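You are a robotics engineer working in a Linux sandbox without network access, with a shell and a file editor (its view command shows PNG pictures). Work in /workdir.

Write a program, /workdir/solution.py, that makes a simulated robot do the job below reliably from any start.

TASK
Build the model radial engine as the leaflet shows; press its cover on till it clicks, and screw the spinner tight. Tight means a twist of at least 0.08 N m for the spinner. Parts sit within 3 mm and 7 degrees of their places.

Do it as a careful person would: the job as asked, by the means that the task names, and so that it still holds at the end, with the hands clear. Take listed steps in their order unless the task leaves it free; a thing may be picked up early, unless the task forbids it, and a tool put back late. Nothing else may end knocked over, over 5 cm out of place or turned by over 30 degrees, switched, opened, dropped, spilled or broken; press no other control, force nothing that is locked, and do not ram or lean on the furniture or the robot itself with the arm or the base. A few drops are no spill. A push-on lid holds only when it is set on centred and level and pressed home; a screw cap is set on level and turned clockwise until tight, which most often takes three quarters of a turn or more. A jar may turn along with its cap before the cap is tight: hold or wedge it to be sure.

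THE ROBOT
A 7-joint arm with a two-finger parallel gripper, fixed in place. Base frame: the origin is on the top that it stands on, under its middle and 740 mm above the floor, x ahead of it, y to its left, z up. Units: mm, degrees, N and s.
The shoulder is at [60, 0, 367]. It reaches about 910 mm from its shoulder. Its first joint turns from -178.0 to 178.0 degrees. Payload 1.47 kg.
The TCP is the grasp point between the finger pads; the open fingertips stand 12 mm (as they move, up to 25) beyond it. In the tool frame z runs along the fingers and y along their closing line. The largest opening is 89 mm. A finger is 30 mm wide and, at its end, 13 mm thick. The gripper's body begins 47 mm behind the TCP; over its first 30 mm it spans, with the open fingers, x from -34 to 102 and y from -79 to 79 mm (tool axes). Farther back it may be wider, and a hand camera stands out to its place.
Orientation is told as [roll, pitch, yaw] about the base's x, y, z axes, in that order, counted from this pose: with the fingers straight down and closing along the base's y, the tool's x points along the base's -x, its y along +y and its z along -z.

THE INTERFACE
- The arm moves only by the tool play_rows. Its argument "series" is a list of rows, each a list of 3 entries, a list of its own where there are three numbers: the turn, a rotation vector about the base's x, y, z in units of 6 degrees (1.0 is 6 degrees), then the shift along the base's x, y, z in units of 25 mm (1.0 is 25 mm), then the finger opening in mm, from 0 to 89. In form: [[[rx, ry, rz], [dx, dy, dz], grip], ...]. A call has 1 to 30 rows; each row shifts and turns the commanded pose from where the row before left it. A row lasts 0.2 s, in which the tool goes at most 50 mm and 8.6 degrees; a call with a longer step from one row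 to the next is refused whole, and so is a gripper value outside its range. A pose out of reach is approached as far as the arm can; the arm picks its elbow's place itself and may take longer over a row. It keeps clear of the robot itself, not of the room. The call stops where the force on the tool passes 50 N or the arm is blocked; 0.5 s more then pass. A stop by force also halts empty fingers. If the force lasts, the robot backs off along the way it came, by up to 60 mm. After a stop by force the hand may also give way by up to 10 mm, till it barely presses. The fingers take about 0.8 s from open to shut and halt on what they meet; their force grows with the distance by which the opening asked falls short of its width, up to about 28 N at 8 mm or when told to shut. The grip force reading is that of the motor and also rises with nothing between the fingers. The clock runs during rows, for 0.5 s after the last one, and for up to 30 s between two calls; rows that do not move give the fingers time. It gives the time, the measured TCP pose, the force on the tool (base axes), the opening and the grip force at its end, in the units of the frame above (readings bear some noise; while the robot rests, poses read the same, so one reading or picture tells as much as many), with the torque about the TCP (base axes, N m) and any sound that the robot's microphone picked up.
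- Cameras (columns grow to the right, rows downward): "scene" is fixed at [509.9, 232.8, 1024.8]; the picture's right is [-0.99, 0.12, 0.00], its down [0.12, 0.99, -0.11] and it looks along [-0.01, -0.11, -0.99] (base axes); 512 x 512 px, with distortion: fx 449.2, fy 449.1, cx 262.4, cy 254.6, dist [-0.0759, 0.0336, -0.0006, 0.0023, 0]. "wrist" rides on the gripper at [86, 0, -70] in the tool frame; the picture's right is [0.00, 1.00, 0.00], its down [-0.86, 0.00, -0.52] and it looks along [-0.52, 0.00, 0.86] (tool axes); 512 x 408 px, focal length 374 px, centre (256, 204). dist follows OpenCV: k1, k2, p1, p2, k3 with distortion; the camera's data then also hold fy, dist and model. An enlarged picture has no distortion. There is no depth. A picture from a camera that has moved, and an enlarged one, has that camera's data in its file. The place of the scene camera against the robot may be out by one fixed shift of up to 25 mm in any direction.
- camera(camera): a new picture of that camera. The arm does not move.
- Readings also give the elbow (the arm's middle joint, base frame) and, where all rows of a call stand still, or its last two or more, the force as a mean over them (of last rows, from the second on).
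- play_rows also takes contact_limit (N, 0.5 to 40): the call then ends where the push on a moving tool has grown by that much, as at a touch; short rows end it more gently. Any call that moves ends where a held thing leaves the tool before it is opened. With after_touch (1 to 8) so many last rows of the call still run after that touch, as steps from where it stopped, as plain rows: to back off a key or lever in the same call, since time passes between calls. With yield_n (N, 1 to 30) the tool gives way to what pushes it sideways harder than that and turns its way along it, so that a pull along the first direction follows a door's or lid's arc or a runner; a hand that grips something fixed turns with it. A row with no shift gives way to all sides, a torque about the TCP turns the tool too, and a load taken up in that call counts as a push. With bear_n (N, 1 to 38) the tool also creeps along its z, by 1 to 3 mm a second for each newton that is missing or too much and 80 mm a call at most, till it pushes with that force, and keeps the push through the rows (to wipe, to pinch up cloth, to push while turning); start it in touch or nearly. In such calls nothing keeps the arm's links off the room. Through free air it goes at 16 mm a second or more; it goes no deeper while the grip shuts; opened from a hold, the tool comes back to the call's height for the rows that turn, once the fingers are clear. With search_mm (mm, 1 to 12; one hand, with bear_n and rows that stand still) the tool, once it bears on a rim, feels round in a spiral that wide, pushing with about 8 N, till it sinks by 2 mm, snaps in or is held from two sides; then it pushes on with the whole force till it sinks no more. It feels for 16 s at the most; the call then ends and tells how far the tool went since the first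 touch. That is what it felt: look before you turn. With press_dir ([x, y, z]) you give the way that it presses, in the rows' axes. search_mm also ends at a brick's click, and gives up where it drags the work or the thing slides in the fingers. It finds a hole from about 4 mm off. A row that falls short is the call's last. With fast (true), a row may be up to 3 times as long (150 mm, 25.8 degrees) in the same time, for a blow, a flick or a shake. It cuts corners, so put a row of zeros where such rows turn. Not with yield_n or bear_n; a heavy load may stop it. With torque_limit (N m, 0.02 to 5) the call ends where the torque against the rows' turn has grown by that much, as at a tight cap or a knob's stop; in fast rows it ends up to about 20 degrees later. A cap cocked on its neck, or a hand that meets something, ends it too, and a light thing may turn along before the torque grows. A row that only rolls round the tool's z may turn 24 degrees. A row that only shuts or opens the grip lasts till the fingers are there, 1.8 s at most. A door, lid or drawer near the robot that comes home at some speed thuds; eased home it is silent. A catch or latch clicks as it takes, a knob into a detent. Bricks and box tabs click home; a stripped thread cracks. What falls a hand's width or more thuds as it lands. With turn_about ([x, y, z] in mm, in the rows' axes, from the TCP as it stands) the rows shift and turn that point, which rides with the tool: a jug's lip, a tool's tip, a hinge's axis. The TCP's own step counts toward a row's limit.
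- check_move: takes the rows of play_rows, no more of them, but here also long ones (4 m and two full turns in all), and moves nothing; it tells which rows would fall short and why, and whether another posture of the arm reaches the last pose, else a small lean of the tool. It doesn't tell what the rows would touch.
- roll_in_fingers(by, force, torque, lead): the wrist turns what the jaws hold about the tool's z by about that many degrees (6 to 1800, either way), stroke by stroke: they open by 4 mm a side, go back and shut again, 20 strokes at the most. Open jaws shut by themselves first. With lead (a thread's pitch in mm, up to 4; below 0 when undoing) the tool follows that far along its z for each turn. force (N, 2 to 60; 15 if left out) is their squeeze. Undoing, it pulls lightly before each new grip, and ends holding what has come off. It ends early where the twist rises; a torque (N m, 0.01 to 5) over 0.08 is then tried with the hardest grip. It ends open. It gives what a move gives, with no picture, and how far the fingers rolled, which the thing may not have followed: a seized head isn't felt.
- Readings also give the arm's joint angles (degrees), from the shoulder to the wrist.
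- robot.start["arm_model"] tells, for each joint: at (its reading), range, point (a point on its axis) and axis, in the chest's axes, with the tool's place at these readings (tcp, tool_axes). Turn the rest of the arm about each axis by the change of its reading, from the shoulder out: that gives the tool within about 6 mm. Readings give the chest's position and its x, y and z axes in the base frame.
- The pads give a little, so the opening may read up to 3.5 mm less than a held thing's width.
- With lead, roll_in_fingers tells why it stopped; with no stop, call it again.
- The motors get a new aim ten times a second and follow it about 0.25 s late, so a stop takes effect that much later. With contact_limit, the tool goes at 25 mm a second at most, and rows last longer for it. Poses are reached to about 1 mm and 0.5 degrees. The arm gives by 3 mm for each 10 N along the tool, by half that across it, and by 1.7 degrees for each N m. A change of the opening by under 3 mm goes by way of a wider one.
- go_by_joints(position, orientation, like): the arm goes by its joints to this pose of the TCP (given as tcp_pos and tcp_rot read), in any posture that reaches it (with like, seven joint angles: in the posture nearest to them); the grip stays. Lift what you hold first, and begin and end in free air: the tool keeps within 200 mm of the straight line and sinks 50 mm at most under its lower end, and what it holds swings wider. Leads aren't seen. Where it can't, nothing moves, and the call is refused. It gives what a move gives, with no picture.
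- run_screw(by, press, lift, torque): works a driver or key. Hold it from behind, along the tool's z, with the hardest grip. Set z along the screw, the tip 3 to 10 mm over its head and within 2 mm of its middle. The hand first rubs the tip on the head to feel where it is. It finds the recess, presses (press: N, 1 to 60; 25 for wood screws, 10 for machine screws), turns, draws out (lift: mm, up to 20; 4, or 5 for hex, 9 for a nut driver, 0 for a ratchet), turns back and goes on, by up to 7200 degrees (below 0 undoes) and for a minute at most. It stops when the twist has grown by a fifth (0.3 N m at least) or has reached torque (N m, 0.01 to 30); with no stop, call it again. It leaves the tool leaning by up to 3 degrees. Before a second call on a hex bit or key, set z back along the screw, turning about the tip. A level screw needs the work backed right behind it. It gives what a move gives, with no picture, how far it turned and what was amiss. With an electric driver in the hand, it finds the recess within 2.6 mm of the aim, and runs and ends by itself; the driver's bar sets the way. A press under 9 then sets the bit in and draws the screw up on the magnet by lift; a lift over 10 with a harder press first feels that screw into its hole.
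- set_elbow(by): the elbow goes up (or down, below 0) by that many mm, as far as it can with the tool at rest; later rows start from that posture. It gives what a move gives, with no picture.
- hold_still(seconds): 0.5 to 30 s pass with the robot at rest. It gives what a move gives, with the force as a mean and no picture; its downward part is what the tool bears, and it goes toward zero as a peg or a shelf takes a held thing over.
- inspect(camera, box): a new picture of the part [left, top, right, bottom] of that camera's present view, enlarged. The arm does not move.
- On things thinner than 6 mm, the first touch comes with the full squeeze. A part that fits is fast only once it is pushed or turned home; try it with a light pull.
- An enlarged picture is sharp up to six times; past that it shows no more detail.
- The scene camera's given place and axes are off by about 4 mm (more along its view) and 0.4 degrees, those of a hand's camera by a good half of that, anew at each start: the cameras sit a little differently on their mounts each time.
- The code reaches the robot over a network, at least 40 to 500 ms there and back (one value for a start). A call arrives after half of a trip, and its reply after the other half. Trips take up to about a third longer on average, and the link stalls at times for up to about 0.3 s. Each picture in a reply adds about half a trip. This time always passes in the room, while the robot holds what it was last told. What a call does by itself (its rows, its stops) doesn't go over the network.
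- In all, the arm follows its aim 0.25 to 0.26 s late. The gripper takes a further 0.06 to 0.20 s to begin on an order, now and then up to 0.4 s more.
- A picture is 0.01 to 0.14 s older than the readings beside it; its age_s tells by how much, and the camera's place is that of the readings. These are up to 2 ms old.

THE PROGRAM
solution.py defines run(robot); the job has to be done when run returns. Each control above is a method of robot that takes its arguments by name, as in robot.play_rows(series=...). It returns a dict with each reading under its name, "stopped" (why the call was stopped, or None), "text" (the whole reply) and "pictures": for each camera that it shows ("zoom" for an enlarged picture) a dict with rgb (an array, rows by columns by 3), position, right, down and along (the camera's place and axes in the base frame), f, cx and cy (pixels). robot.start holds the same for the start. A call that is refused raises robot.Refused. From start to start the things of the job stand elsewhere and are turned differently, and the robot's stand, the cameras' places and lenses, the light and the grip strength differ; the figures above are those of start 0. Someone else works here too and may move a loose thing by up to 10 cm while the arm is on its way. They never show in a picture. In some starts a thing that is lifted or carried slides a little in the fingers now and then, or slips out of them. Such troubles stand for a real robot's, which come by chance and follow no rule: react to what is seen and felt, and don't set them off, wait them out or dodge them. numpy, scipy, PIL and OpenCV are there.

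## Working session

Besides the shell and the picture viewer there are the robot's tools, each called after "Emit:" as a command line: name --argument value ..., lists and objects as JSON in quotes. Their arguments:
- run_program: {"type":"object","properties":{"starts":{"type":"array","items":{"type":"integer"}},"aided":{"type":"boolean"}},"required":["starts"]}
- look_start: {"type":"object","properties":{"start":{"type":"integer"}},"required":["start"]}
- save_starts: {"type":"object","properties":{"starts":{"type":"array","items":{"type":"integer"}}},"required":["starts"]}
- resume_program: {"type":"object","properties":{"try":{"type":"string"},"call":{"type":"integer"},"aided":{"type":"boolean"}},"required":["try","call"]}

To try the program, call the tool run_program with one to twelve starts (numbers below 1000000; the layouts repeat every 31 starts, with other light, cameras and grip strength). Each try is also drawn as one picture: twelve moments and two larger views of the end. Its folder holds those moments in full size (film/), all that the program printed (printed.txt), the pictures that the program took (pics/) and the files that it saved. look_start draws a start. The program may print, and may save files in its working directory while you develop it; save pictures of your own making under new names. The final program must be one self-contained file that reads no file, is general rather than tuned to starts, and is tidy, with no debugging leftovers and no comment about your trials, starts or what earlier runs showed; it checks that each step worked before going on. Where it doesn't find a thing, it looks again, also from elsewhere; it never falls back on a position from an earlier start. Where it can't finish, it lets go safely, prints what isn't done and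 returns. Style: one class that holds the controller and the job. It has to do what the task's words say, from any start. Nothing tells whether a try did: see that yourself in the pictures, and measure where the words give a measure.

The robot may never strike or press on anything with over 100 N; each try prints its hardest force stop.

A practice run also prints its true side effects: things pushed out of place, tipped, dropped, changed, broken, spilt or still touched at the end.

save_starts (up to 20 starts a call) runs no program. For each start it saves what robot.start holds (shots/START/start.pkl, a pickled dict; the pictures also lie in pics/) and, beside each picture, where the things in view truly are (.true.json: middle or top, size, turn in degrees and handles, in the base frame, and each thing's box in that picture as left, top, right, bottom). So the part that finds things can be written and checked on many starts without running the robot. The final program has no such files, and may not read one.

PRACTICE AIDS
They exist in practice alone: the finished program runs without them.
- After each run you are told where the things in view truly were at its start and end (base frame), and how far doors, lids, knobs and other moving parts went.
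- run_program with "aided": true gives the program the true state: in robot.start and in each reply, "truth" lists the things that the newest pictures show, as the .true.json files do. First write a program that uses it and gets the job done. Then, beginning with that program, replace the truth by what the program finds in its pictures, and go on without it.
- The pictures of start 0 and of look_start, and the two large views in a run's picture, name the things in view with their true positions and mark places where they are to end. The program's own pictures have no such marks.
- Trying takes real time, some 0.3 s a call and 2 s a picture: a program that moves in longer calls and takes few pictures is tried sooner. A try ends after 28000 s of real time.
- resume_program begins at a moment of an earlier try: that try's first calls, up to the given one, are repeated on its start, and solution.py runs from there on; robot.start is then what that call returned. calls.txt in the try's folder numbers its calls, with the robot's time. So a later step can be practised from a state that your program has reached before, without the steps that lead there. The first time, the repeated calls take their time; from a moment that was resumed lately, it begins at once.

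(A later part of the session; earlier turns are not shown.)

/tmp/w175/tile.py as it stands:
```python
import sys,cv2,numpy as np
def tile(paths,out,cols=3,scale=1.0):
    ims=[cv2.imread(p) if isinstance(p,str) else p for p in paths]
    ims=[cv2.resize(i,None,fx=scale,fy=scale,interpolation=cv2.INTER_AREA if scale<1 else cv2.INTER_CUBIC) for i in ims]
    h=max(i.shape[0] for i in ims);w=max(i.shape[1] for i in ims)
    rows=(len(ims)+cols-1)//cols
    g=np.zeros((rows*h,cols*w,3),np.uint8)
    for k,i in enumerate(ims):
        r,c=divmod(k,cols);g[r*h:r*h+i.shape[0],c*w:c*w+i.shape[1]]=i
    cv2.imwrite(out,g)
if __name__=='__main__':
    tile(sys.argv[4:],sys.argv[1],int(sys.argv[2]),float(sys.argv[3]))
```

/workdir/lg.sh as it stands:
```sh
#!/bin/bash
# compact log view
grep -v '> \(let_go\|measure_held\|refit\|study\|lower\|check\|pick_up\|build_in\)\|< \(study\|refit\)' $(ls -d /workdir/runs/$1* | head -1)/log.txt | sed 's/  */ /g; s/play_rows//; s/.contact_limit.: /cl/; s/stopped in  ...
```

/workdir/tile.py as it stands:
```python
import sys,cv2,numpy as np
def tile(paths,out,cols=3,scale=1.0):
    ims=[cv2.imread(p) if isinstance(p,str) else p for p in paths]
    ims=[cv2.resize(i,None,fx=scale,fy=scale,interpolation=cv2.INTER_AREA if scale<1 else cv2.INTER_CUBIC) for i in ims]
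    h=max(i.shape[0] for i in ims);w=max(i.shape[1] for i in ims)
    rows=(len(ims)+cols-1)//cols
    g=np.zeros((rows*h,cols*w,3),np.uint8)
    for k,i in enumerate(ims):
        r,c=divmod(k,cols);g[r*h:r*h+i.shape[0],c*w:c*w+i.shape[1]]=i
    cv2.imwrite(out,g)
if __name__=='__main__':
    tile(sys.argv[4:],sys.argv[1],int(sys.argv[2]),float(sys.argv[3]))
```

View /tmp/a.jpg

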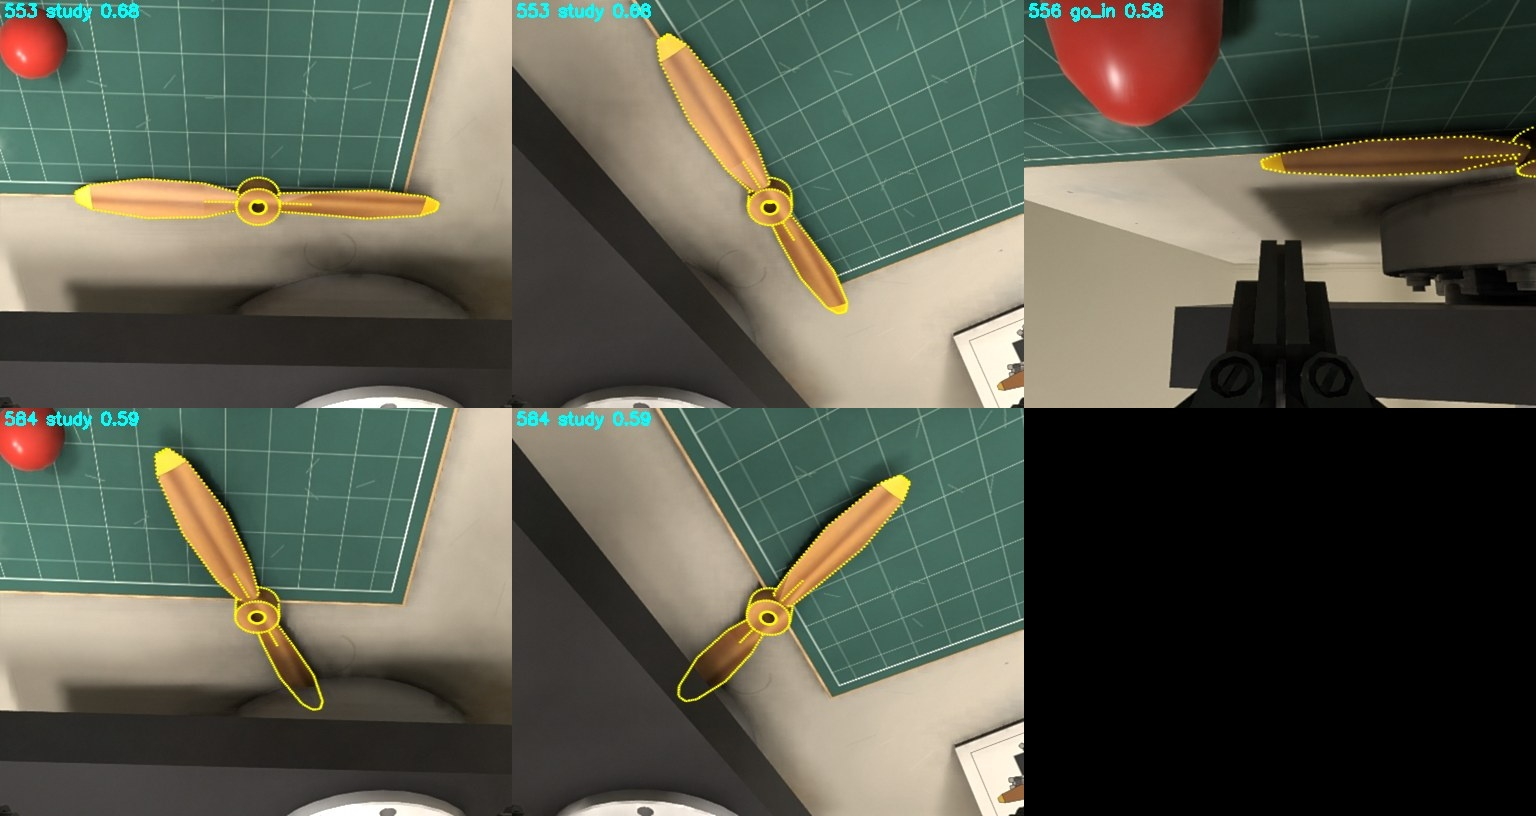

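```bash
cd /workdir && ./lg.sh 041_start156 220 | awk -F'[][ ]+' '$2>=605 && $2<=710' | cut -c1-220 | head -50; cat src/b_kit.py
```

```text
[607 1094.9] locate propeller [329.57 -37.9 9.02] yaw -0.1 tilt 0.5 m 0.72 off [0.16 0.62 -0.56] sunk 1.08 green 0.0
[607 1094.9] plan plan propeller seat cost 0.1 (0.0) w23.9 o11 [272. -8. 37. 0. 0. 176.] [475. 15. 126. -0. 0. 154.] tcp [0. 0. 27.1] t0.2
[610 1099.7] fit go_in 1 d [0.18 0.19 -0.03] [-0.04 -0.16 -0.05] m 0.72
[610 1099.7] fit go_in 3 d [-0.14 0.12 -1.17] [0.11 0.05 -0.] m 0.66
[614 1109.1] picked w 23.1 [-24 -1 16 169 5 12 -1]
[617 1112.1] hfit [-1.65 -0.22 0.03] [-0.01 -0.03 0.44] 0.54 [117, 121, 55, 57, 58, 60, 64, 55]
[618 1112.1] fit refit_engine 1 d [-0.09 -0.08 0.] [0. 0. -0.32] m 0.41
[620 1117.7]  18 {cl6} | STOP8 p [520.5, 119.5, 151.2] F [-0.5, 0.7, 0.7] w 23.1 
[621 1118.9]  3 {} | p [520.7, 119.6, 148.6] F [-4.0, 1.8, 0.8] w 23.1 mean force: [-3.34, 1.5, 0.89]
[622 1120.9]  12 {cl6} | STOP7 p [520.5, 119.6, 138.0] F [-2.5, 1.7, 1.5] w 23.1 
[623 1122.1]  3 {} | p [520.6, 119.6, 137.9] F [-4.3, 0.2, 5.4] w 23.1 mean force: [-4.57, 0.71, 5.28]
[624 1123.3]  3 {} | p [520.5, 119.6, 137.9] F [-2.5, 0.9, 4.1] w 23.1 mean force: [-2.34, 0.52, 4.27]
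[625 1124.6]  3 {} | p [520.6, 119.6, 137.9] F [-4.1, -0.6, 4.8] w 23.1 mean force: [-3.31, -0.2, 4.95]
[626 1125.8]  3 {} | p [520.6, 119.7, 137.9] F [-1.8, -0.5, 4.5] w 23.1 mean force: [-1.55, -0.43, 3.79]
[626 1125.8] < lower_onto 12.202946065029025
[628 1128.0] hfit [0.45 -0.3 0.01] [-0.01 -0.01 0.3] 0.57 [125, 129, 60, 67, 63, 69, 71, 64]
[629 1128.0] fit refit_engine 1 d [0.31 -0.35 0.] [0. 0. -0.05] m 0.42
[631 1135.2]  18 {cl6} | STOP15 p [520.5, 119.9, 137.5] F [-0.8, 0.4, -0.1] w 23.1 
[632 1136.4]  3 {} | p [520.3, 119.3, 134.8] F [-2.3, 0.0, -0.6] w 23.1 mean force: [-1.5, 0.91, -0.3]
[633 1138.2]  6 {cl6} | p [520.1, 119.2, 125.1] F [-3.6, 1.9, 1.3] w 23.1 
[633 1138.2] < lower_onto -0.5965379474752126
[644 1150.2] fit refit_engine 2 d [0.01 0.09 -0.] [-0. 0. 0.52] m 0.31
[644 1150.2] SEAT [-0.17 0.53 0.1] yaw -5.8 tilt 0.1 [0.65] False 0
[644 1150.2] !! check_seat RuntimeError('the propeller does not sit in its place') w 88.3 [528.2, 142.8, 253.5]
[644 1150.2] !! build_in RuntimeError('the propeller does not sit in its place') w 88.3 [528.2, 142.8, 253.5]
[644 1150.2] > recover
[644 1150.2] > survey
[656 1162.6] hub p 526,-17 t6 m84; spinn 389,201 t1 m80
[656 1162.6] > search_engine propeller
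[662 1176.9] fit refit_engine 2 d [-0.01 0.18 -0.] [-0. 0. -0.11] m 0.31
[662 1176.9] NOTE lumps propeller [array([5., -12., 74.])] [26909, 33074]
[668 1187.1] best tumbled [519.44 118.49 97.12] yaw 174.8 tilt 0.8 0.59
[668 1187.1] NOTE stranded [0.18 0.48 -1.53] yaw -5.6 tilt 0.8 [0.59] False 1.0
[668 1187.1] plan plan propeller seat cost 0.3 (0.3) w23.9 o11 [475. 14. 126. 1. 0. 172.] [475. 15. 127. -0. 0. 178.] tcp [0. 0. 28.6] t0.1
[671 1220.8] fit go_in 1 d [-0.52 -0.42 0.13] [-0.42 0.22 -0.21] m 0.68
[671 1220.8] fit go_in 3 d [0.22 -0.36 0.9] [-0.67 -0.15 -0.09] m 0.58
[675 1231.7] picked w 23.0 [-23 14 38 125 -12 45 16]
[678 1233.2] hfit [-1.02 -0.89 0.02] [-0.01 0.01 -1.2] 0.53 [112, 117, 57, 57, 58, 58, 56, 55]
[679 1233.2] fit refit_engine 1 d [0.18 -0.08 0.] [0. 0. -0.41] m 0.53
[683 1241.2]  18 {cl6} | STOP8 p [522.0, 119.5, 152.6] F [-1.9, -0.3, -0.3] w 23.0 
[684 1242.5]  3 {} | p [521.7, 120.5, 150.2] F [-0.3, -0.7, -0.3] w 23.0 mean force: [-0.69, -0.26, -0.06]
[685 1244.7]  12 {cl6} | STOP8 p [522.0, 119.9, 139.7] F [-0.9, -0.5, 0.2] w 23.0 
[686 1245.9]  3 {} | p [522.1, 119.9, 139.6] F [-5.6, -2.7, 8.6] w 23.0 mean force: [-5.97, -2.5, 8.97]
[687 1247.2]  3 {} | p [522.0, 119.9, 139.7] F [-2.2, -1.2, 6.9] w 23.0 mean force: [-2.18, -1.13, 6.36]
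[688 1248.4]  3 {} | p [522.0, 119.9, 139.7] F [-1.6, -1.2, 6.8] w 23.0 mean force: [-2.14, -1.5, 6.28]
[689 1249.6]  3 {} | p [521.9, 119.8, 139.7] F [0.0, -0.4, 7.0] w 23.0 mean force: [-0.41, -0.36, 6.61]
[689 1249.6] < lower_onto 12.178583144395944
[691 1251.8] hfit [0.15 -0.02 0.02] [-0.01 0. -0.18] 0.55 [115, 119, 61, 57, 61, 57, 62, 54]
[692 1251.8] fit refit_engine 1 d [0.17 0.05 0.] [0. 0. 0.03] m 0.55
[695 1258.0]  17 {cl6} | STOP7 p [523.3, 119.8, 153.6] F [0.3, -0.2, 0.8] w 23.0 
# ---------------------------------------------------------------- the kit
# The engine's frame lies on the mat under the shaft; its x points through the slot that faces the leaflet.

MAT_TOP = 10.0
MAT_X, MAT_Y = (-134.7, 176.2), (-298.0, 298.3)
PLINTH_TOP, SLOT_FLOOR, CASE_TOP, SHAFT_TOP = 16.0, 34.0, 56.0, 116.0
COVER_TOP, PIN_TOP, PIN_CIRCLE = 65.5, 77.9, 17.6
ORDER = (["exhaust ring"] + ["cylinder"] * 7 + ["cover", "ignition ring"] + ["small gear"] * 3
         + ["large gear", "housing", "propeller", "hub plate", "spinner"])
SEAT_HEIGHT = {"exhaust ring": PLINTH_TOP, "cylinder": 35.1, "cover": CASE_TOP, "ignition ring": 58.1, "small gear": COVER_TOP,
               "large gear": COVER_TOP, "housing": COVER_TOP, "propeller": 88.7, "hub plate": 99.6, "spinner": 103.7}
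REVERSIBLE = ("exhaust ring", "propeller", "hub plate", "large gear", "small gear")
ENTRY_HEIGHT = {"exhaust ring": CASE_TOP, "cylinder": CASE_TOP, "ignition ring": COVER_TOP, "small gear": PIN_TOP}


def crankcase_solids():
    slope = np.tan(np.pi / 7)
    sevenths = [turn(Z * 360 * k / 7) for k in range(7)]
    core = ((23.0, SLOT_FLOOR), (23.0, CASE_TOP - 1.3), (21.85, CASE_TOP))
    posts = [convex([(x, side * y, z) for z, b in ((SLOT_FLOOR, 0), (CASE_TOP - 1.25, 0), (CASE_TOP - 0.25, 1.2))
                     for x, y in ((27 + b, 6.4 + b), (33, 6.4 + b), (33, 33 * slope), (27 + b, (27 + b) * slope))])
             for side in (1, -1)]
    return [block((-54.6, 54.6), (-54.6, 54.6), (6.5, PLINTH_TOP)),
            lathe([(0, PLINTH_TOP), (36.6, PLINTH_TOP), (36.6, SLOT_FLOOR), (0, SLOT_FLOOR)]),
            convex([apply(t, (r, r * slope, z)) for t in sevenths for r, z in core]),
            lathe([(0, CASE_TOP), (4, CASE_TOP), (4, SHAFT_TOP - 1), (3, SHAFT_TOP), (0, SHAFT_TOP)], 24),
            *[moved(t, post) for t in sevenths for post in posts]]


def cylinder_solids():
    """Its x runs from the T-shaped foot to the rocker boxes, which are on top."""
    foot = convex([(x, side * (9 - b), z) for x in (-27, -23.8) for side in (1, -1) for z, b in ((0, 1), (1, 0), (19.2, 0))])
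    solids = [foot, block((-23.8, -16.8), (-6, 6), (3.8, 15.7)), block((-16.8, -14.5), (-10.95, 10.95), (0, 19.3)),
              rod((-14.5, 0, 10), (9.7, 0, 10), 9.95, 24), rod((9.7, 0, 10), (18.6, 0, 10), 9.95, 24)]
    for side in (1, -1):
        solids += [block((19.8, 27.4), (side * 2.0, side * 9.5), (10.2, 21.2), 1.0),
                   rod((-14.5, side * 4.0, 20.2), (19.8, side * 6.2, 20.2), 0.7, 6)]
    return solids


def propeller_solids():
    stations = [(11, 0.01, 0), (11, 5.9, -0.3), (30, 9.2, 2.9), (62, 11.2, 2.5), (92, 7.2, 1.1), (100, 3, 0.5), (100, 0.01, 0)]
    blade = loft([[(x, w, 5.8 + rise), (x, 0, 5.8 + w / 9), (x, -w, 5.8 - rise), (x, 0, 5.8 - w / 9)] for x, w, rise in stations])
    return [tube(4.4, 11.95, 10.9), blade, moved(turn(Z * 180), blade)]


def tube(bore, radius, height, sides=48):
    return lathe([(bore, 0), (radius, 0), (radius, height), (bore, height)], sides)


def gear(bore, radius):
    """Its faces show the teeth's mean radius, its flanks their tips."""
    return lathe([(bore, 0), (radius, 0), (radius + 0.7, 1.6), (radius + 0.7, 8.4), (radius, 10), (bore, 10)], 36)


def kit_part(name, solids, period, cue, match, tilt, rests=(), crease=28.0, raised=0.0):
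    """period: the turn about z after which the part looks the same (0 for a round one); cue: how it shows; match: the least
    that its edges match a picture of it; tilt: how far it may lean on the mat's edge; rests: turns to its other ways of lying; raised: it lies on rails."""
    corners = np.vstack([solid[0] for solid in solids])
    radius = np.linalg.norm(corners[:, :2], axis=1).max()
    spacing = np.clip(radius / 18, 1.0, 2.0)
    middle, foot = Z * corners[:, 2].max() / 2, np.abs(corners[corners[:, 2] < 0.5, 1]).max()
    model = shape(solids, spacing, crease)
    return Record(name=name, period=period, cue=cue, match=match, tilt=tilt, raised=raised, radius=radius, middle=middle,
                  cell=np.clip(radius / 25, 0.7, 1.2),
                  topple=0.6 * np.degrees(np.arctan2(foot, middle[2])), rests=[np.eye(4)] + [turn(rest) for rest in rests],
                  turns=np.array([turn(Z * yaw) for yaw in range(0, 360, period or 15)]),
                  model=model, rough=shape(solids, 2 * spacing, crease), grasps=grasps_of(name, model))


def build_kit():
    exhaust = [tube(37.7, 45.85, 11.7, 64)] + [block((s * 42, s * 68.1), (-7, 7), (0, 11.6), 2.3) for s in (1, -1)]
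    ignition = [lathe([(30.5, 0), (38, 0), (38, 8.2), (33.6, 8.2), (33.6, 1.1), (30.5, 1.1)], 64)]
    ignition += [block((s * 36.3, s * 54), (-6.5, 6.5), (0, 11.3), 1.1) for s in (1, -1)]
    cover = [lathe([(4.4, 0), (35.5, 0), (35.5, 2.1), (29.85, 2.1), (29.85, 9.5), (4.4, 9.5)], 64)]
    pin = lathe([(0, 9.5), (2.55, 9.5), (2.55, 21.1), (1.8, 21.9), (0, 21.9)], 16)
    cover += [moved(shift(level(120 * k) * PIN_CIRCLE), pin) for k in range(3)]
    housing = lathe([(4.35, 0), (29.4, 0), (29.4, 13.8), (26.5, 17.7), (22.6, 19.7), (13, 22), (4.35, 23.2)], 64)
    spinner = lathe([(0, 0), (12.85, 0), (13.1, 13.2), (10, 21.6), (4.2, 27), (0, 27.1)])
    parts = [kit_part("exhaust ring", exhaust, 180, "warm", 0.3, 12), kit_part("ignition ring", ignition, 180, "warm", 0.3, 16),
             kit_part("propeller", propeller_solids(), 180, "warm", 0.4, 8), kit_part("housing", [housing], 0, "blue", 0.25, 20, crease=40),
             kit_part("spinner", [spinner], 0, "red", 0.3, 40, [Y * 90], crease=60), kit_part("cover", cover, 120, "pale", 0.3, 16),
             kit_part("cylinder", cylinder_solids(), 360, "busy", 0.22, 36, [X * 90, X * -90]),
             kit_part("hub plate", [tube(4.6, 12.9, 4.1)], 0, "solid", 0.4, 24, raised=7.0),
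             kit_part("large gear", [gear(4.4, 9.15)], 0, "solid", 0.3, 60, [Y * 90]),
             kit_part("small gear", [gear(2.86, 6.76)], 0, "busy", 0.3, 60, [Y * 90])]
    return {part.name: part for part in parts}


MAT = shape([block(MAT_X, MAT_Y, (-MAT_TOP, 0))], 5.0)
FRAME = shape([block((-62, 62), (-62, 62), (0, 6.5))], 5.0)
RAILS = shape([block((127, 143), (-4, 16), (0, 6.8))], 5.0)
WALL_X, LEAFLET_HALF, LEAFLET_TOP = 485.0, 214.0, 240.0
WALL = shape([block((WALL_X - 15, 1500), (-1000, 1000), (0, 1500))], 500.0)
LEAFLET = shape([block((x, x + 6), (-LEAFLET_HALF, LEAFLET_HALF), (0, x + 8)) for x in np.arange(0, LEAFLET_TOP, 6)], 50.0)
```

```bash
cd /workdir && ./lg.sh 041_start157 220 | awk -F'[][ ]+' '($2>=194 && $2<=203) || ($2>=300 && $2<=312)' | cut -c1-220 | head -30; echo; ./lg.sh 041_start164 220 | awk -F'[][ ]+' '($2>=600 && $2<=640)' | cut -c1-220 | head -20; echo; ./lg.sh 041_start167 220 | awk -F'[][ ]+' '($2>=622 && $2<=660)' | cut -c1-220 | head -20
```

```text
[195 362.8] locate cylinder [378.77 3.4 10.31] yaw -66.9 tilt 0.6 m 0.41 off [0.08 0.09 0.91] sunk -0.05 green 0.03
[195 362.8] plan plan cylinder seat cost 1.4 (1.0) w19.9 o11 [321. -0. 43. -1. 0. 293.] [404. 17. 78. 0. -0. 98.] tcp [5. 0. 32.9] t2.5
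[198 373.4] fit go_in 1 d [-0.36 0.5 -0.02] [0.21 0.16 -0.12] m 0.39
[198 373.4] fit go_in 3 d [-0.19 0.07 -0.4] [-0.24 0.24 0.01] m 0.38
[202 381.8] !! pick_up RuntimeError('the fingers missed the cylinder') w 31.0 [380.9, -0.2, 42.3]
[202 381.8] > recover
[203 384.4] > survey
[300 589.2] fit refit_engine 2 d [-0.34 0.4 -0.01] [-0. 0. -0.05] m 0.33
[300 589.2] SEAT [-0.56 0.21 -0.51] yaw 0.3 tilt 2.1 [0.38] True 0
[300 589.2] > fetch cylinder
[306 597.5] locate cylinder [460.33 -135.53 11.21] yaw 8.0 tilt 91.8 m 0.34 off [-0.16 -3.35 -3.97] sunk 0.03 green 0.0
[306 597.5] plan plan cylinder stage cost 12.5 (4.0) w54.4 o11 [430. -20. 38. 19. 11. 298.] [322. 29. 39. -22. 36. 211.] tcp [0.2 27.3 13.2] t16.1
[309 611.9] fit go_in 1 d [-0.23 0.1 -0.04] [0.02 0.12 0.02] m 0.33
[309 611.9] fit go_in 3 d [-0.15 0.04 -0.2] [0.26 0.16 -0.] m 0.32
[310 614.2]  9 {cl6} | STOP6 p [465.4, -160.5, 77.3] F [0.3, 0.1, -0.3] w 65.5 
[310 614.2] !! pick_up RuntimeError("the arm was stopped (STOP6 changed by as much as was asked; the commanded pose now lies on the row's line, as far along as the tool got)") w 65.5 [465.4, -160.5, 77.3]
[310 614.2] > recover
[311 615.5] > survey

[604 1088.5] locate hub plate [476.48 35.64 17.04] yaw 2.4 tilt 0.6 m 0.59 off [0.43 0.17 0.28] sunk -6.91 green 0.0
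[604 1088.5] plan plan hub plate seat cost 0.6 (0.6) w25.8 o11 [418. 5. 43. 0. 0. 148.] [445. 23. 136. 0. -0. 187.] tcp [0. 0. 26.1] t0.5
[607 1092.1] fit go_in 1 d [-0.27 0.1 -0.] [-0.05 -0.02 0.02] m 0.58
[607 1092.1] fit go_in 3 d [0.03 0. 0.28] [0.39 -0.27 20.07] m 0.55
[610 1099.1]  2 {} | stopped in row 2: the held thing left th p [476.6, 35.3, 45.9] F [-0.5, 0.1, 1.4] w 15.8 mean force: [-0.57, -0.24, 1.76]
[611 1100.5] !! pick_up RuntimeError('the fingers missed the hub plate') w 36.2 [476.7, 35.3, 45.9]
[611 1100.5] > recover
[612 1103.1] > survey
[624 1112.5] hub p 478,39 t8 m86; spinn 230,305 t2 m81
[630 1126.2] locate hub plate [477.63 39.85 16.76] yaw 16.0 tilt 1.7 m 0.59 off [-0.25 0.28 0.05] sunk -6.39 green 0.0
[630 1126.2] plan plan hub plate seat cost 1.6 (1.6) w25.8 o11 [423. 7. 43. 2. 1. 250.] [454. 23. 136. 0. -0. 187.] tcp [-9. 0. 26.1] t4.4
[633 1132.5] fit go_in 1 d [0.09 0.35 -0.01] [0.06 0.02 0.01] m 0.57
[633 1132.5] fit go_in 3 d [-0.09 0.01 -0.34] [-0.52 -0.39 -0.01] m 0.53
[637 1141.5] picked w 25.5 [2 18 4 138 1 25 -72]
[640 1144.5] hfit [-0.94 -0.09 -0.] [0.01 -0.02 -0.18] 0.49 [91, 99]

[622 1249.9] fit refit_engine 2 d [-0.08 -0.22 -0.] [-0. 0. 0.42] m 0.43
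[622 1249.9] SEAT [-0.1 -0.41 0.04] yaw -0.3 tilt 0.6 [0.3] True 0
[622 1249.9] > fetch large gear
[628 1258.5] locate large gear [507.28 -119.69 5.82] yaw -1.0 tilt 38.3 m 0.48 off [-2.15 0.74 -1.11] sunk -0.17 green 0.0
[628 1258.5] plan plan large gear seat cost 4.0 (1.6) w18.9 o11 [466. -16. 32. 17. 6. 285.] [473. 9. 114. -7. 19. 201.] tcp [-8.1 0. 27.2] t6.8
[631 1269.7] fit go_in 1 d [-0.09 -0.47 0.01] [0.09 -0.01 -0.21] m 0.50
[631 1269.7] fit go_in 3 d [-0.02 0.03 0.06] [0.23 0.29 -0.09] m 0.38
[633 1274.2]  9 {cl6} | STOP4 p [508.6, -133.8, 44.4] F [-0.4, -0.3, 0.2] w 29.6 
[633 1274.2] !! pick_up RuntimeError('the fingers met something at the large gear') w 29.6 [508.6, -133.8, 44.4]
[633 1274.2] > recover
[634 1276.5] > survey
[646 1287.0] prope 282,-117 t8 m76; housi 748,153 t1 m59; spinn 340,-6 t0 m82; hub p 527,-66 t4 m71; large 509,-122 t38 m66
[646 1287.0] > set_posture 
[649 1307.4] go_by_joints 0 | p [442.1, -105.9, 340.1] F [0.2, -0.1, 0.2] w 88.8 
[655 1313.0] locate large gear [507.32 -119.91 5.71] yaw -0.5 tilt 38.3 m 0.49 off [-1.88 2.26 0.61] sunk -0.07 green 0.0
[655 1313.0] plan plan large gear seat cost 3.6 (1.0) w18.9 o11 [466. -16. 32. 8. 3. 286.] [473. 9. 114. -3. 30. 187.] tcp [-7.5 0. 27.9] t6.3
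[658 1325.0] fit go_in 1 d [0.09 -0.13 0.] [0.09 -0.03 -0.15] m 0.50
[658 1325.0] fit go_in 3 d [0.05 0.01 0.19] [0.27 0.61 -0.92] m 0.48
```

```bash
cd /workdir && python3 tile.py /tmp/a.jpg 3 1 runs/041_start157/ov0306_*_study.jpg runs/041_start157/ov0309_*_go_in.jpg runs/041_start167/ov0628_*_study.jpg runs/041_start167/ov0631_*_go_in.jpg; cat src/c_vision.py
```

```text
# ---------------------------------------------------------------- fitting shapes to pictures

UPRIGHT = np.diag([0, 0, 1e4, 1e4, 1e4, 0])


def make_view(picture, error=np.zeros(6), hiding=None):
    """A picture with its camera; error is the camera's shift and turn on its mount, hiding the fingers."""
    axes = np.array([picture["right"], picture["down"], picture["along"]], float)
    u, _, vt = np.linalg.svd(axes)
    axes = u @ vt
    tone = np.sqrt(np.asarray(picture["rgb"], np.float32) + 8) * 16
    return Record(picture=picture, rgb=np.asarray(picture["rgb"], np.uint8), hiding=hiding,
                  tone=cv2.GaussianBlur(tone, (0, 0), 0.8), f=float(picture["f"]),
                  centre=np.array([picture["cx"], picture["cy"]], float) - 0.5,
                  eye=picture["position"] + error[:3] @ axes, axes=turn(error[3:])[:3, :3] @ axes)


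def project(view, points):
    local = (points - view.eye) @ view.axes.T
    return local[..., :2] / np.maximum(local[..., 2:], 1.0) * view.f + view.centre


def pixels(image, uv):
    uv = np.asarray(uv, np.float32)
    return cv2.remap(image, uv[..., 0], uv[..., 1], cv2.INTER_LINEAR, borderMode=cv2.BORDER_REPLICATE)


def hidden(eye, points, triangles, slack=0.4):
    """Which points lie behind one of the triangles, seen from eye."""
    a, b, c = (triangles - eye).transpose(1, 0, 2)
    normal = np.cross(b - a, c - a)
    depth = np.sum(normal * a, axis=1)
    front = depth < 0
    a, b, c = a[front], b[front], c[front]
    rays = (points - eye).astype(np.float32)
    hit = rays @ np.cross(a, b).T.astype(np.float32) <= 0
    hit &= rays @ np.cross(b, c).T.astype(np.float32) <= 0
    hit &= rays @ np.cross(c, a).T.astype(np.float32) <= 0
    i, j = np.nonzero(hit)
    facing = np.minimum(np.sum(rays[i] * normal[front][j], axis=1), -1e-9)
    ahead = (1 - depth[front][j] / facing) * np.linalg.norm(rays[i], axis=1) > slack
    return np.bincount(i[ahead], minlength=len(points)) > 0


def outline(model, eye, exact=True):
    """Indices of the edge samples that show from eye, which is given in the model's frame."""
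    facing = np.einsum("nij,nj->ni", model.normals, unit(eye - model.points))
    rim = facing[:, 0] * facing[:, 1] < 0
    index = np.nonzero(np.where(model.sharp, facing.max(1) > 0.03, rim))[0]
    return index[~hidden(eye, model.points[index], model.triangles)] if exact else index


def find_edges(model, pose, view, reach):
    """For each edge sample in sight: the steps of colour within reach (mm) across its edge."""
    index = outline(model, apply(inverse(pose), view.eye))
    points = apply(pose, model.points[index])
    uv = project(view, points)
    along = project(view, points + 0.1 * model.tangents[index] @ pose[:3, :3].T) - uv
    scale = view.f / distance(pose[:3, 3], view.eye)
    keep = np.all((uv > 3) & (uv < np.array(view.rgb.shape[1::-1]) - 4), axis=1)
    keep &= np.linalg.norm(along, axis=1) > 0.02 * scale
    if view.hiding is not None and keep.any():
        keep &= ~hidden(view.eye, points, view.hiding)
    if keep.sum() < 5:
        return None
    index, uv, along = index[keep], uv[keep], unit(along[keep])
    across = along[:, ::-1] * (1, -1)
    steps = np.arange(-np.ceil(reach * scale) - 3, np.ceil(reach * scale) + 4)
    line = uv[:, None] + steps[:, None] * across[:, None]
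    strip = np.array([pixels(view.tone, line + k * along[:, None]) for k in (-2, 0, 2)])
    slope = np.linalg.norm(strip.mean(0)[:, 2:] - strip.mean(0)[:, :-2], axis=2) / 2
    skew = np.linalg.norm(strip[2] - strip[0], axis=2)[:, 1:-1] / 4
    left, mid, right = slope[:, :-2], slope[:, 1:-1], slope[:, 2:]
    strength = mid ** 2 / (mid ** 2 + 36 + 12 * skew[:, 1:-1] ** 2) * ((mid > left) & (mid >= right))
    offsets = steps[2:-2] + np.clip((left - right) / np.minimum(2 * (left + right - 2 * mid), -1e-6), -0.5, 0.5)
    best = np.argsort(-strength, axis=1)[:, :8]
    return Record(points=model.points[index], uv=uv, across=across, scale=scale,
                  offsets=np.take_along_axis(offsets, best, 1), strength=np.take_along_axis(strength, best, 1))


def edge_terms(edges, pose, view, sigma):
    """Misses (mm), weights, world points and the misses' gradients for one view's edges."""
    points = apply(pose, edges.points)
    now = np.sum((project(view, points) - edges.uv) * edges.across, axis=1)
    gaps = (edges.offsets - now[:, None]) / edges.scale
    sigma = max(sigma, 0.7 / edges.scale)
    pull = edges.strength * np.exp(-0.5 * (gaps / sigma) ** 2)
    miss = np.sum(pull ** 2 * gaps, axis=1) / (np.sum(pull ** 2, axis=1) + 1e-12)
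    local = (points - view.eye) @ view.axes.T
    gradient = np.c_[edges.across, -np.sum(edges.across * local[:, :2], axis=1) / local[:, 2]]
    gradient *= view.f / edges.scale / local[:, 2:]
    return miss, pull.max(1), points, gradient @ view.axes


def nudged(pose, step):
    return shift(step[:3]) @ turn(step[3:], pose[:3, 3]) @ pose


def fit(model, pose, views, sigmas=(1.2, 0.6, 0.3, 0.15), prior=None):
    """Pull a pose onto the pictures' edges. prior: (pose, 6 x 6 information). Gives pose and match (0 to 1)."""
    match = 0.0
    for sigma in sigmas:
        seen = [(e, v) for v in views if (e := find_edges(model, pose, v, 3 * sigma)) is not None]
        if not seen:
            return pose, 0.0
        for _ in range(5):
            miss, weight, points, gradient = map(np.concatenate, zip(*[edge_terms(e, pose, v, sigma) for e, v in seen]))
            rows = np.c_[gradient, np.radians(np.cross(points - pose[:3, 3], gradient))]
            trust = weight / (4 * sigma) ** 2
            lhs, rhs = rows.T @ (rows * trust[:, None]) + np.diag([0.02] * 3 + [0.01] * 3), rows.T @ (trust * miss)
            if prior is not None:
                lhs += prior[1]
                rhs += prior[1] @ np.r_[prior[0][:3, 3] - pose[:3, 3], rotvec_between(pose, prior[0])]
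            pose = nudged(pose, 1.3 * np.linalg.solve(lhs, rhs))
        match = float(weight.mean())
    return pose, match


def evidence(model, pose, views):
    """How many of the shape's edge samples the pictures bear out; unlike the match, it does not grow by hiding some."""
    return sum(edge_terms(e, pose, v, 0.15)[1].sum() for v in views if (e := find_edges(model, pose, v, 0.5)) is not None)


def rough_mounting(model, pose, centre, pictures):
    """An upright model's pose and the camera's shift on its mount, from where each picture alone shows the model."""
    rows, places = [np.c_[np.zeros((3, 2)), 0.1 * np.eye(3)]], [np.zeros(3)]
    for view in map(make_view, pictures):
        seen, match = fit(model, search(model, [pose], [view], centre, 12, 0.7)[0], [view], prior=(pose, UPRIGHT))
        ray = centre - view.eye
        rows.append(match * np.c_[np.eye(2), (np.outer(ray / ray[2], Z) - np.eye(3))[:2] @ view.axes.T])
        places.append(match * (seen - pose)[:2, 3])
    answer = np.linalg.lstsq(np.vstack(rows), np.concatenate(places), rcond=None)[0]
    return shift(*answer[:2], 0) @ pose, np.r_[answer[2:], 0, 0, 0]


def calibrate(model, pose, error, pictures, sigmas=(0.8, 0.4, 0.2, 0.12)):
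    """Fit an upright model at a known height together with the hand camera's mounting error."""
    free = [0, 1, 5, 6, 7, 8, 9, 10, 11]
    belief = np.r_[np.zeros(6), np.full(3, 1 / 3.0 ** 2), np.full(3, 1 / 0.25 ** 2)]
    for sigma in sigmas:
        edges = [find_edges(model, pose, make_view(p, error), 3 * sigma) for p in pictures]
        for _ in range(5):
            lhs, rhs, weights = np.diag(belief + 1e-3), -belief * np.r_[np.zeros(6), error], []
            for seen, picture in zip(edges, pictures):
                if seen is None:
                    continue
                view = make_view(picture, error)
                miss, weight, points, gradient = edge_terms(seen, pose, view, sigma)
                rows = np.c_[gradient, np.radians(np.cross(points - pose[:3, 3], gradient)), -gradient @ view.axes.T,
                             np.radians(np.cross(points - view.eye, gradient)) @ view.axes.T]
                trust = weight / (6 * sigma) ** 2
                lhs += rows.T @ (rows * trust[:, None])
                rhs += rows.T @ (trust * miss)
                weights.append(weight)
            step = np.zeros(12)
            step[free] = 1.3 * np.linalg.solve(lhs[np.ix_(free, free)], rhs[free])
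            pose, error = nudged(pose, step[:6]), error + step[6:]
    return pose, error, float(np.concatenate(weights).mean()) if weights else 0.0


def plane_picture(view, frame, xs, ys, image=None):
    """The picture laid onto the plane z = 0 of frame (rows along ys), and where the camera saw that plane."""
    points = apply(frame, np.dstack([*np.meshgrid(xs, ys), np.zeros((len(ys), len(xs)))]))
    uv = project(view, points)
    inside = np.all((uv >= 0) & (uv <= np.array(view.rgb.shape[1::-1]) - 1), axis=2)
    return pixels(view.rgb if image is None else image, uv), inside & ((points - view.eye) @ view.axes[2] > 0)


def edge_maps(view, centre, half, cell):
    """On the level plane through centre: how near each cell is to an edge of each of twelve directions."""
    steps = np.arange(-half, half + 1) * cell
    blur = max(0.4 * cell * view.f / distance(centre, view.eye), 0.3)
    flat, inside = plane_picture(view, shift(centre), steps, steps, cv2.GaussianBlur(view.tone, (0, 0), blur))
    gx, gy = cv2.Sobel(flat, cv2.CV_32F, 1, 0) / 8, cv2.Sobel(flat, cv2.CV_32F, 0, 1) / 8
    xx, yy, xy = np.sum(gx * gx, 2), np.sum(gy * gy, 2), np.sum(gx * gy, 2)
    energy, normal = xx + yy, 0.5 * np.arctan2(2 * xy, xx - yy)
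    strength = energy / (energy + 50) * ndimage.binary_erosion(inside, iterations=2)
    maps = [strength * np.cos(normal - np.pi * (k / 12 + 0.5)) ** 12 for k in range(12)]
    return np.array([cv2.GaussianBlur(cv2.dilate(m.astype(np.float32), np.ones((3, 3))), (0, 0), 1.0) for m in maps])


def search(model, guesses, views, centre, span, cell, keep=6):
    """Slide each guessed pose over a level square of +-span; gives the poses that cover most edges."""
    size = np.linalg.norm(apply(guesses[0], model.points) - centre, axis=1).max()
    reach, half = int(span / cell), int((span + 1.4 * size + 8) / cell)
    windows = [np.lib.stride_tricks.sliding_window_view(edge_maps(v, centre, half, cell), (2 * reach + 1,) * 2, (1, 2))
               for v in views]
    found = []
    for guess in guesses:
        total, count = np.zeros((2 * reach + 1,) * 2, np.float32), 0
        for view, window in zip(views, windows):
            index = outline(model, apply(inverse(guess), view.eye))
            points = apply(guess, model.points[index])
            ends = np.array([points, points + model.tangents[index] @ guess[:3, :3].T]) - view.eye
            ends = (view.eye + ends * (centre[2] - view.eye[2]) / ends[..., 2:] - centre)[..., :2] / cell
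            way = ends[1] - ends[0]
            bins = np.rint(np.arctan2(way[:, 1], way[:, 0]) * 12 / np.pi).astype(int) % 12
            column, row = np.clip(np.rint(ends[0]).astype(int) + half - reach, 0, 2 * (half - reach)).T
            total += window[bins, row, column].sum(0)
            count += len(index)
        row, column = np.unravel_index(total.argmax(), total.shape)
        found.append((total.max() / max(count, 1), shift((column - reach) * cell, (row - reach) * cell, 0) @ guess))
    return [pose for _, pose in sorted(found, key=lambda entry: -entry[0])[:keep]]


def greenness(rgb):
    red, green, blue = np.moveaxis(rgb.astype(np.float32), -1, 0)
    return (green - red - 2 * np.maximum(blue - 1.15 * green, 0)) / (red + green + 10)


def find_mat(views):
    """The engine's frame, roughly and up to a half turn, from the green mat round it."""
    steps = np.arange(-1100, 1101, 5.0)
    votes = np.zeros((len(steps),) * 2, np.float32)
    for view in views:
        flat, inside = plane_picture(view, shift(0, 0, MAT_TOP), steps, steps, cv2.blur(view.rgb, (3, 3)))
        votes = np.where(inside & (greenness(flat) > 0.1), 1, np.where(inside & (votes == 0), -1, votes)).astype(np.float32)
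    grid = np.dstack([*np.meshgrid(*[np.arange(-400, 401, 5.0)] * 2), np.zeros((161, 161))])
    best = (-1.0, np.eye(4))
    for yaw in range(0, 360, 3):
        x, y, _ = np.moveaxis(apply(turn(-Z * yaw), grid), -1, 0)
        outside = np.maximum.reduce([MAT_X[0] - x, x - MAT_X[1], MAT_Y[0] - y, y - MAT_Y[1]])
        stencil = np.where((outside < 0) & (np.maximum(abs(x), abs(y)) > 61), 1.0, -1.0 * (outside < 40))
        score = cv2.filter2D(votes, -1, stencil.astype(np.float32), borderType=cv2.BORDER_CONSTANT) / np.abs(stencil).sum()
        row, column = np.unravel_index(score.argmax(), score.shape)
        if score.max() > best[0]:
            best = (float(score.max()), shift(steps[column], steps[row], MAT_TOP) @ turn(Z * yaw))
    return best[1]
```

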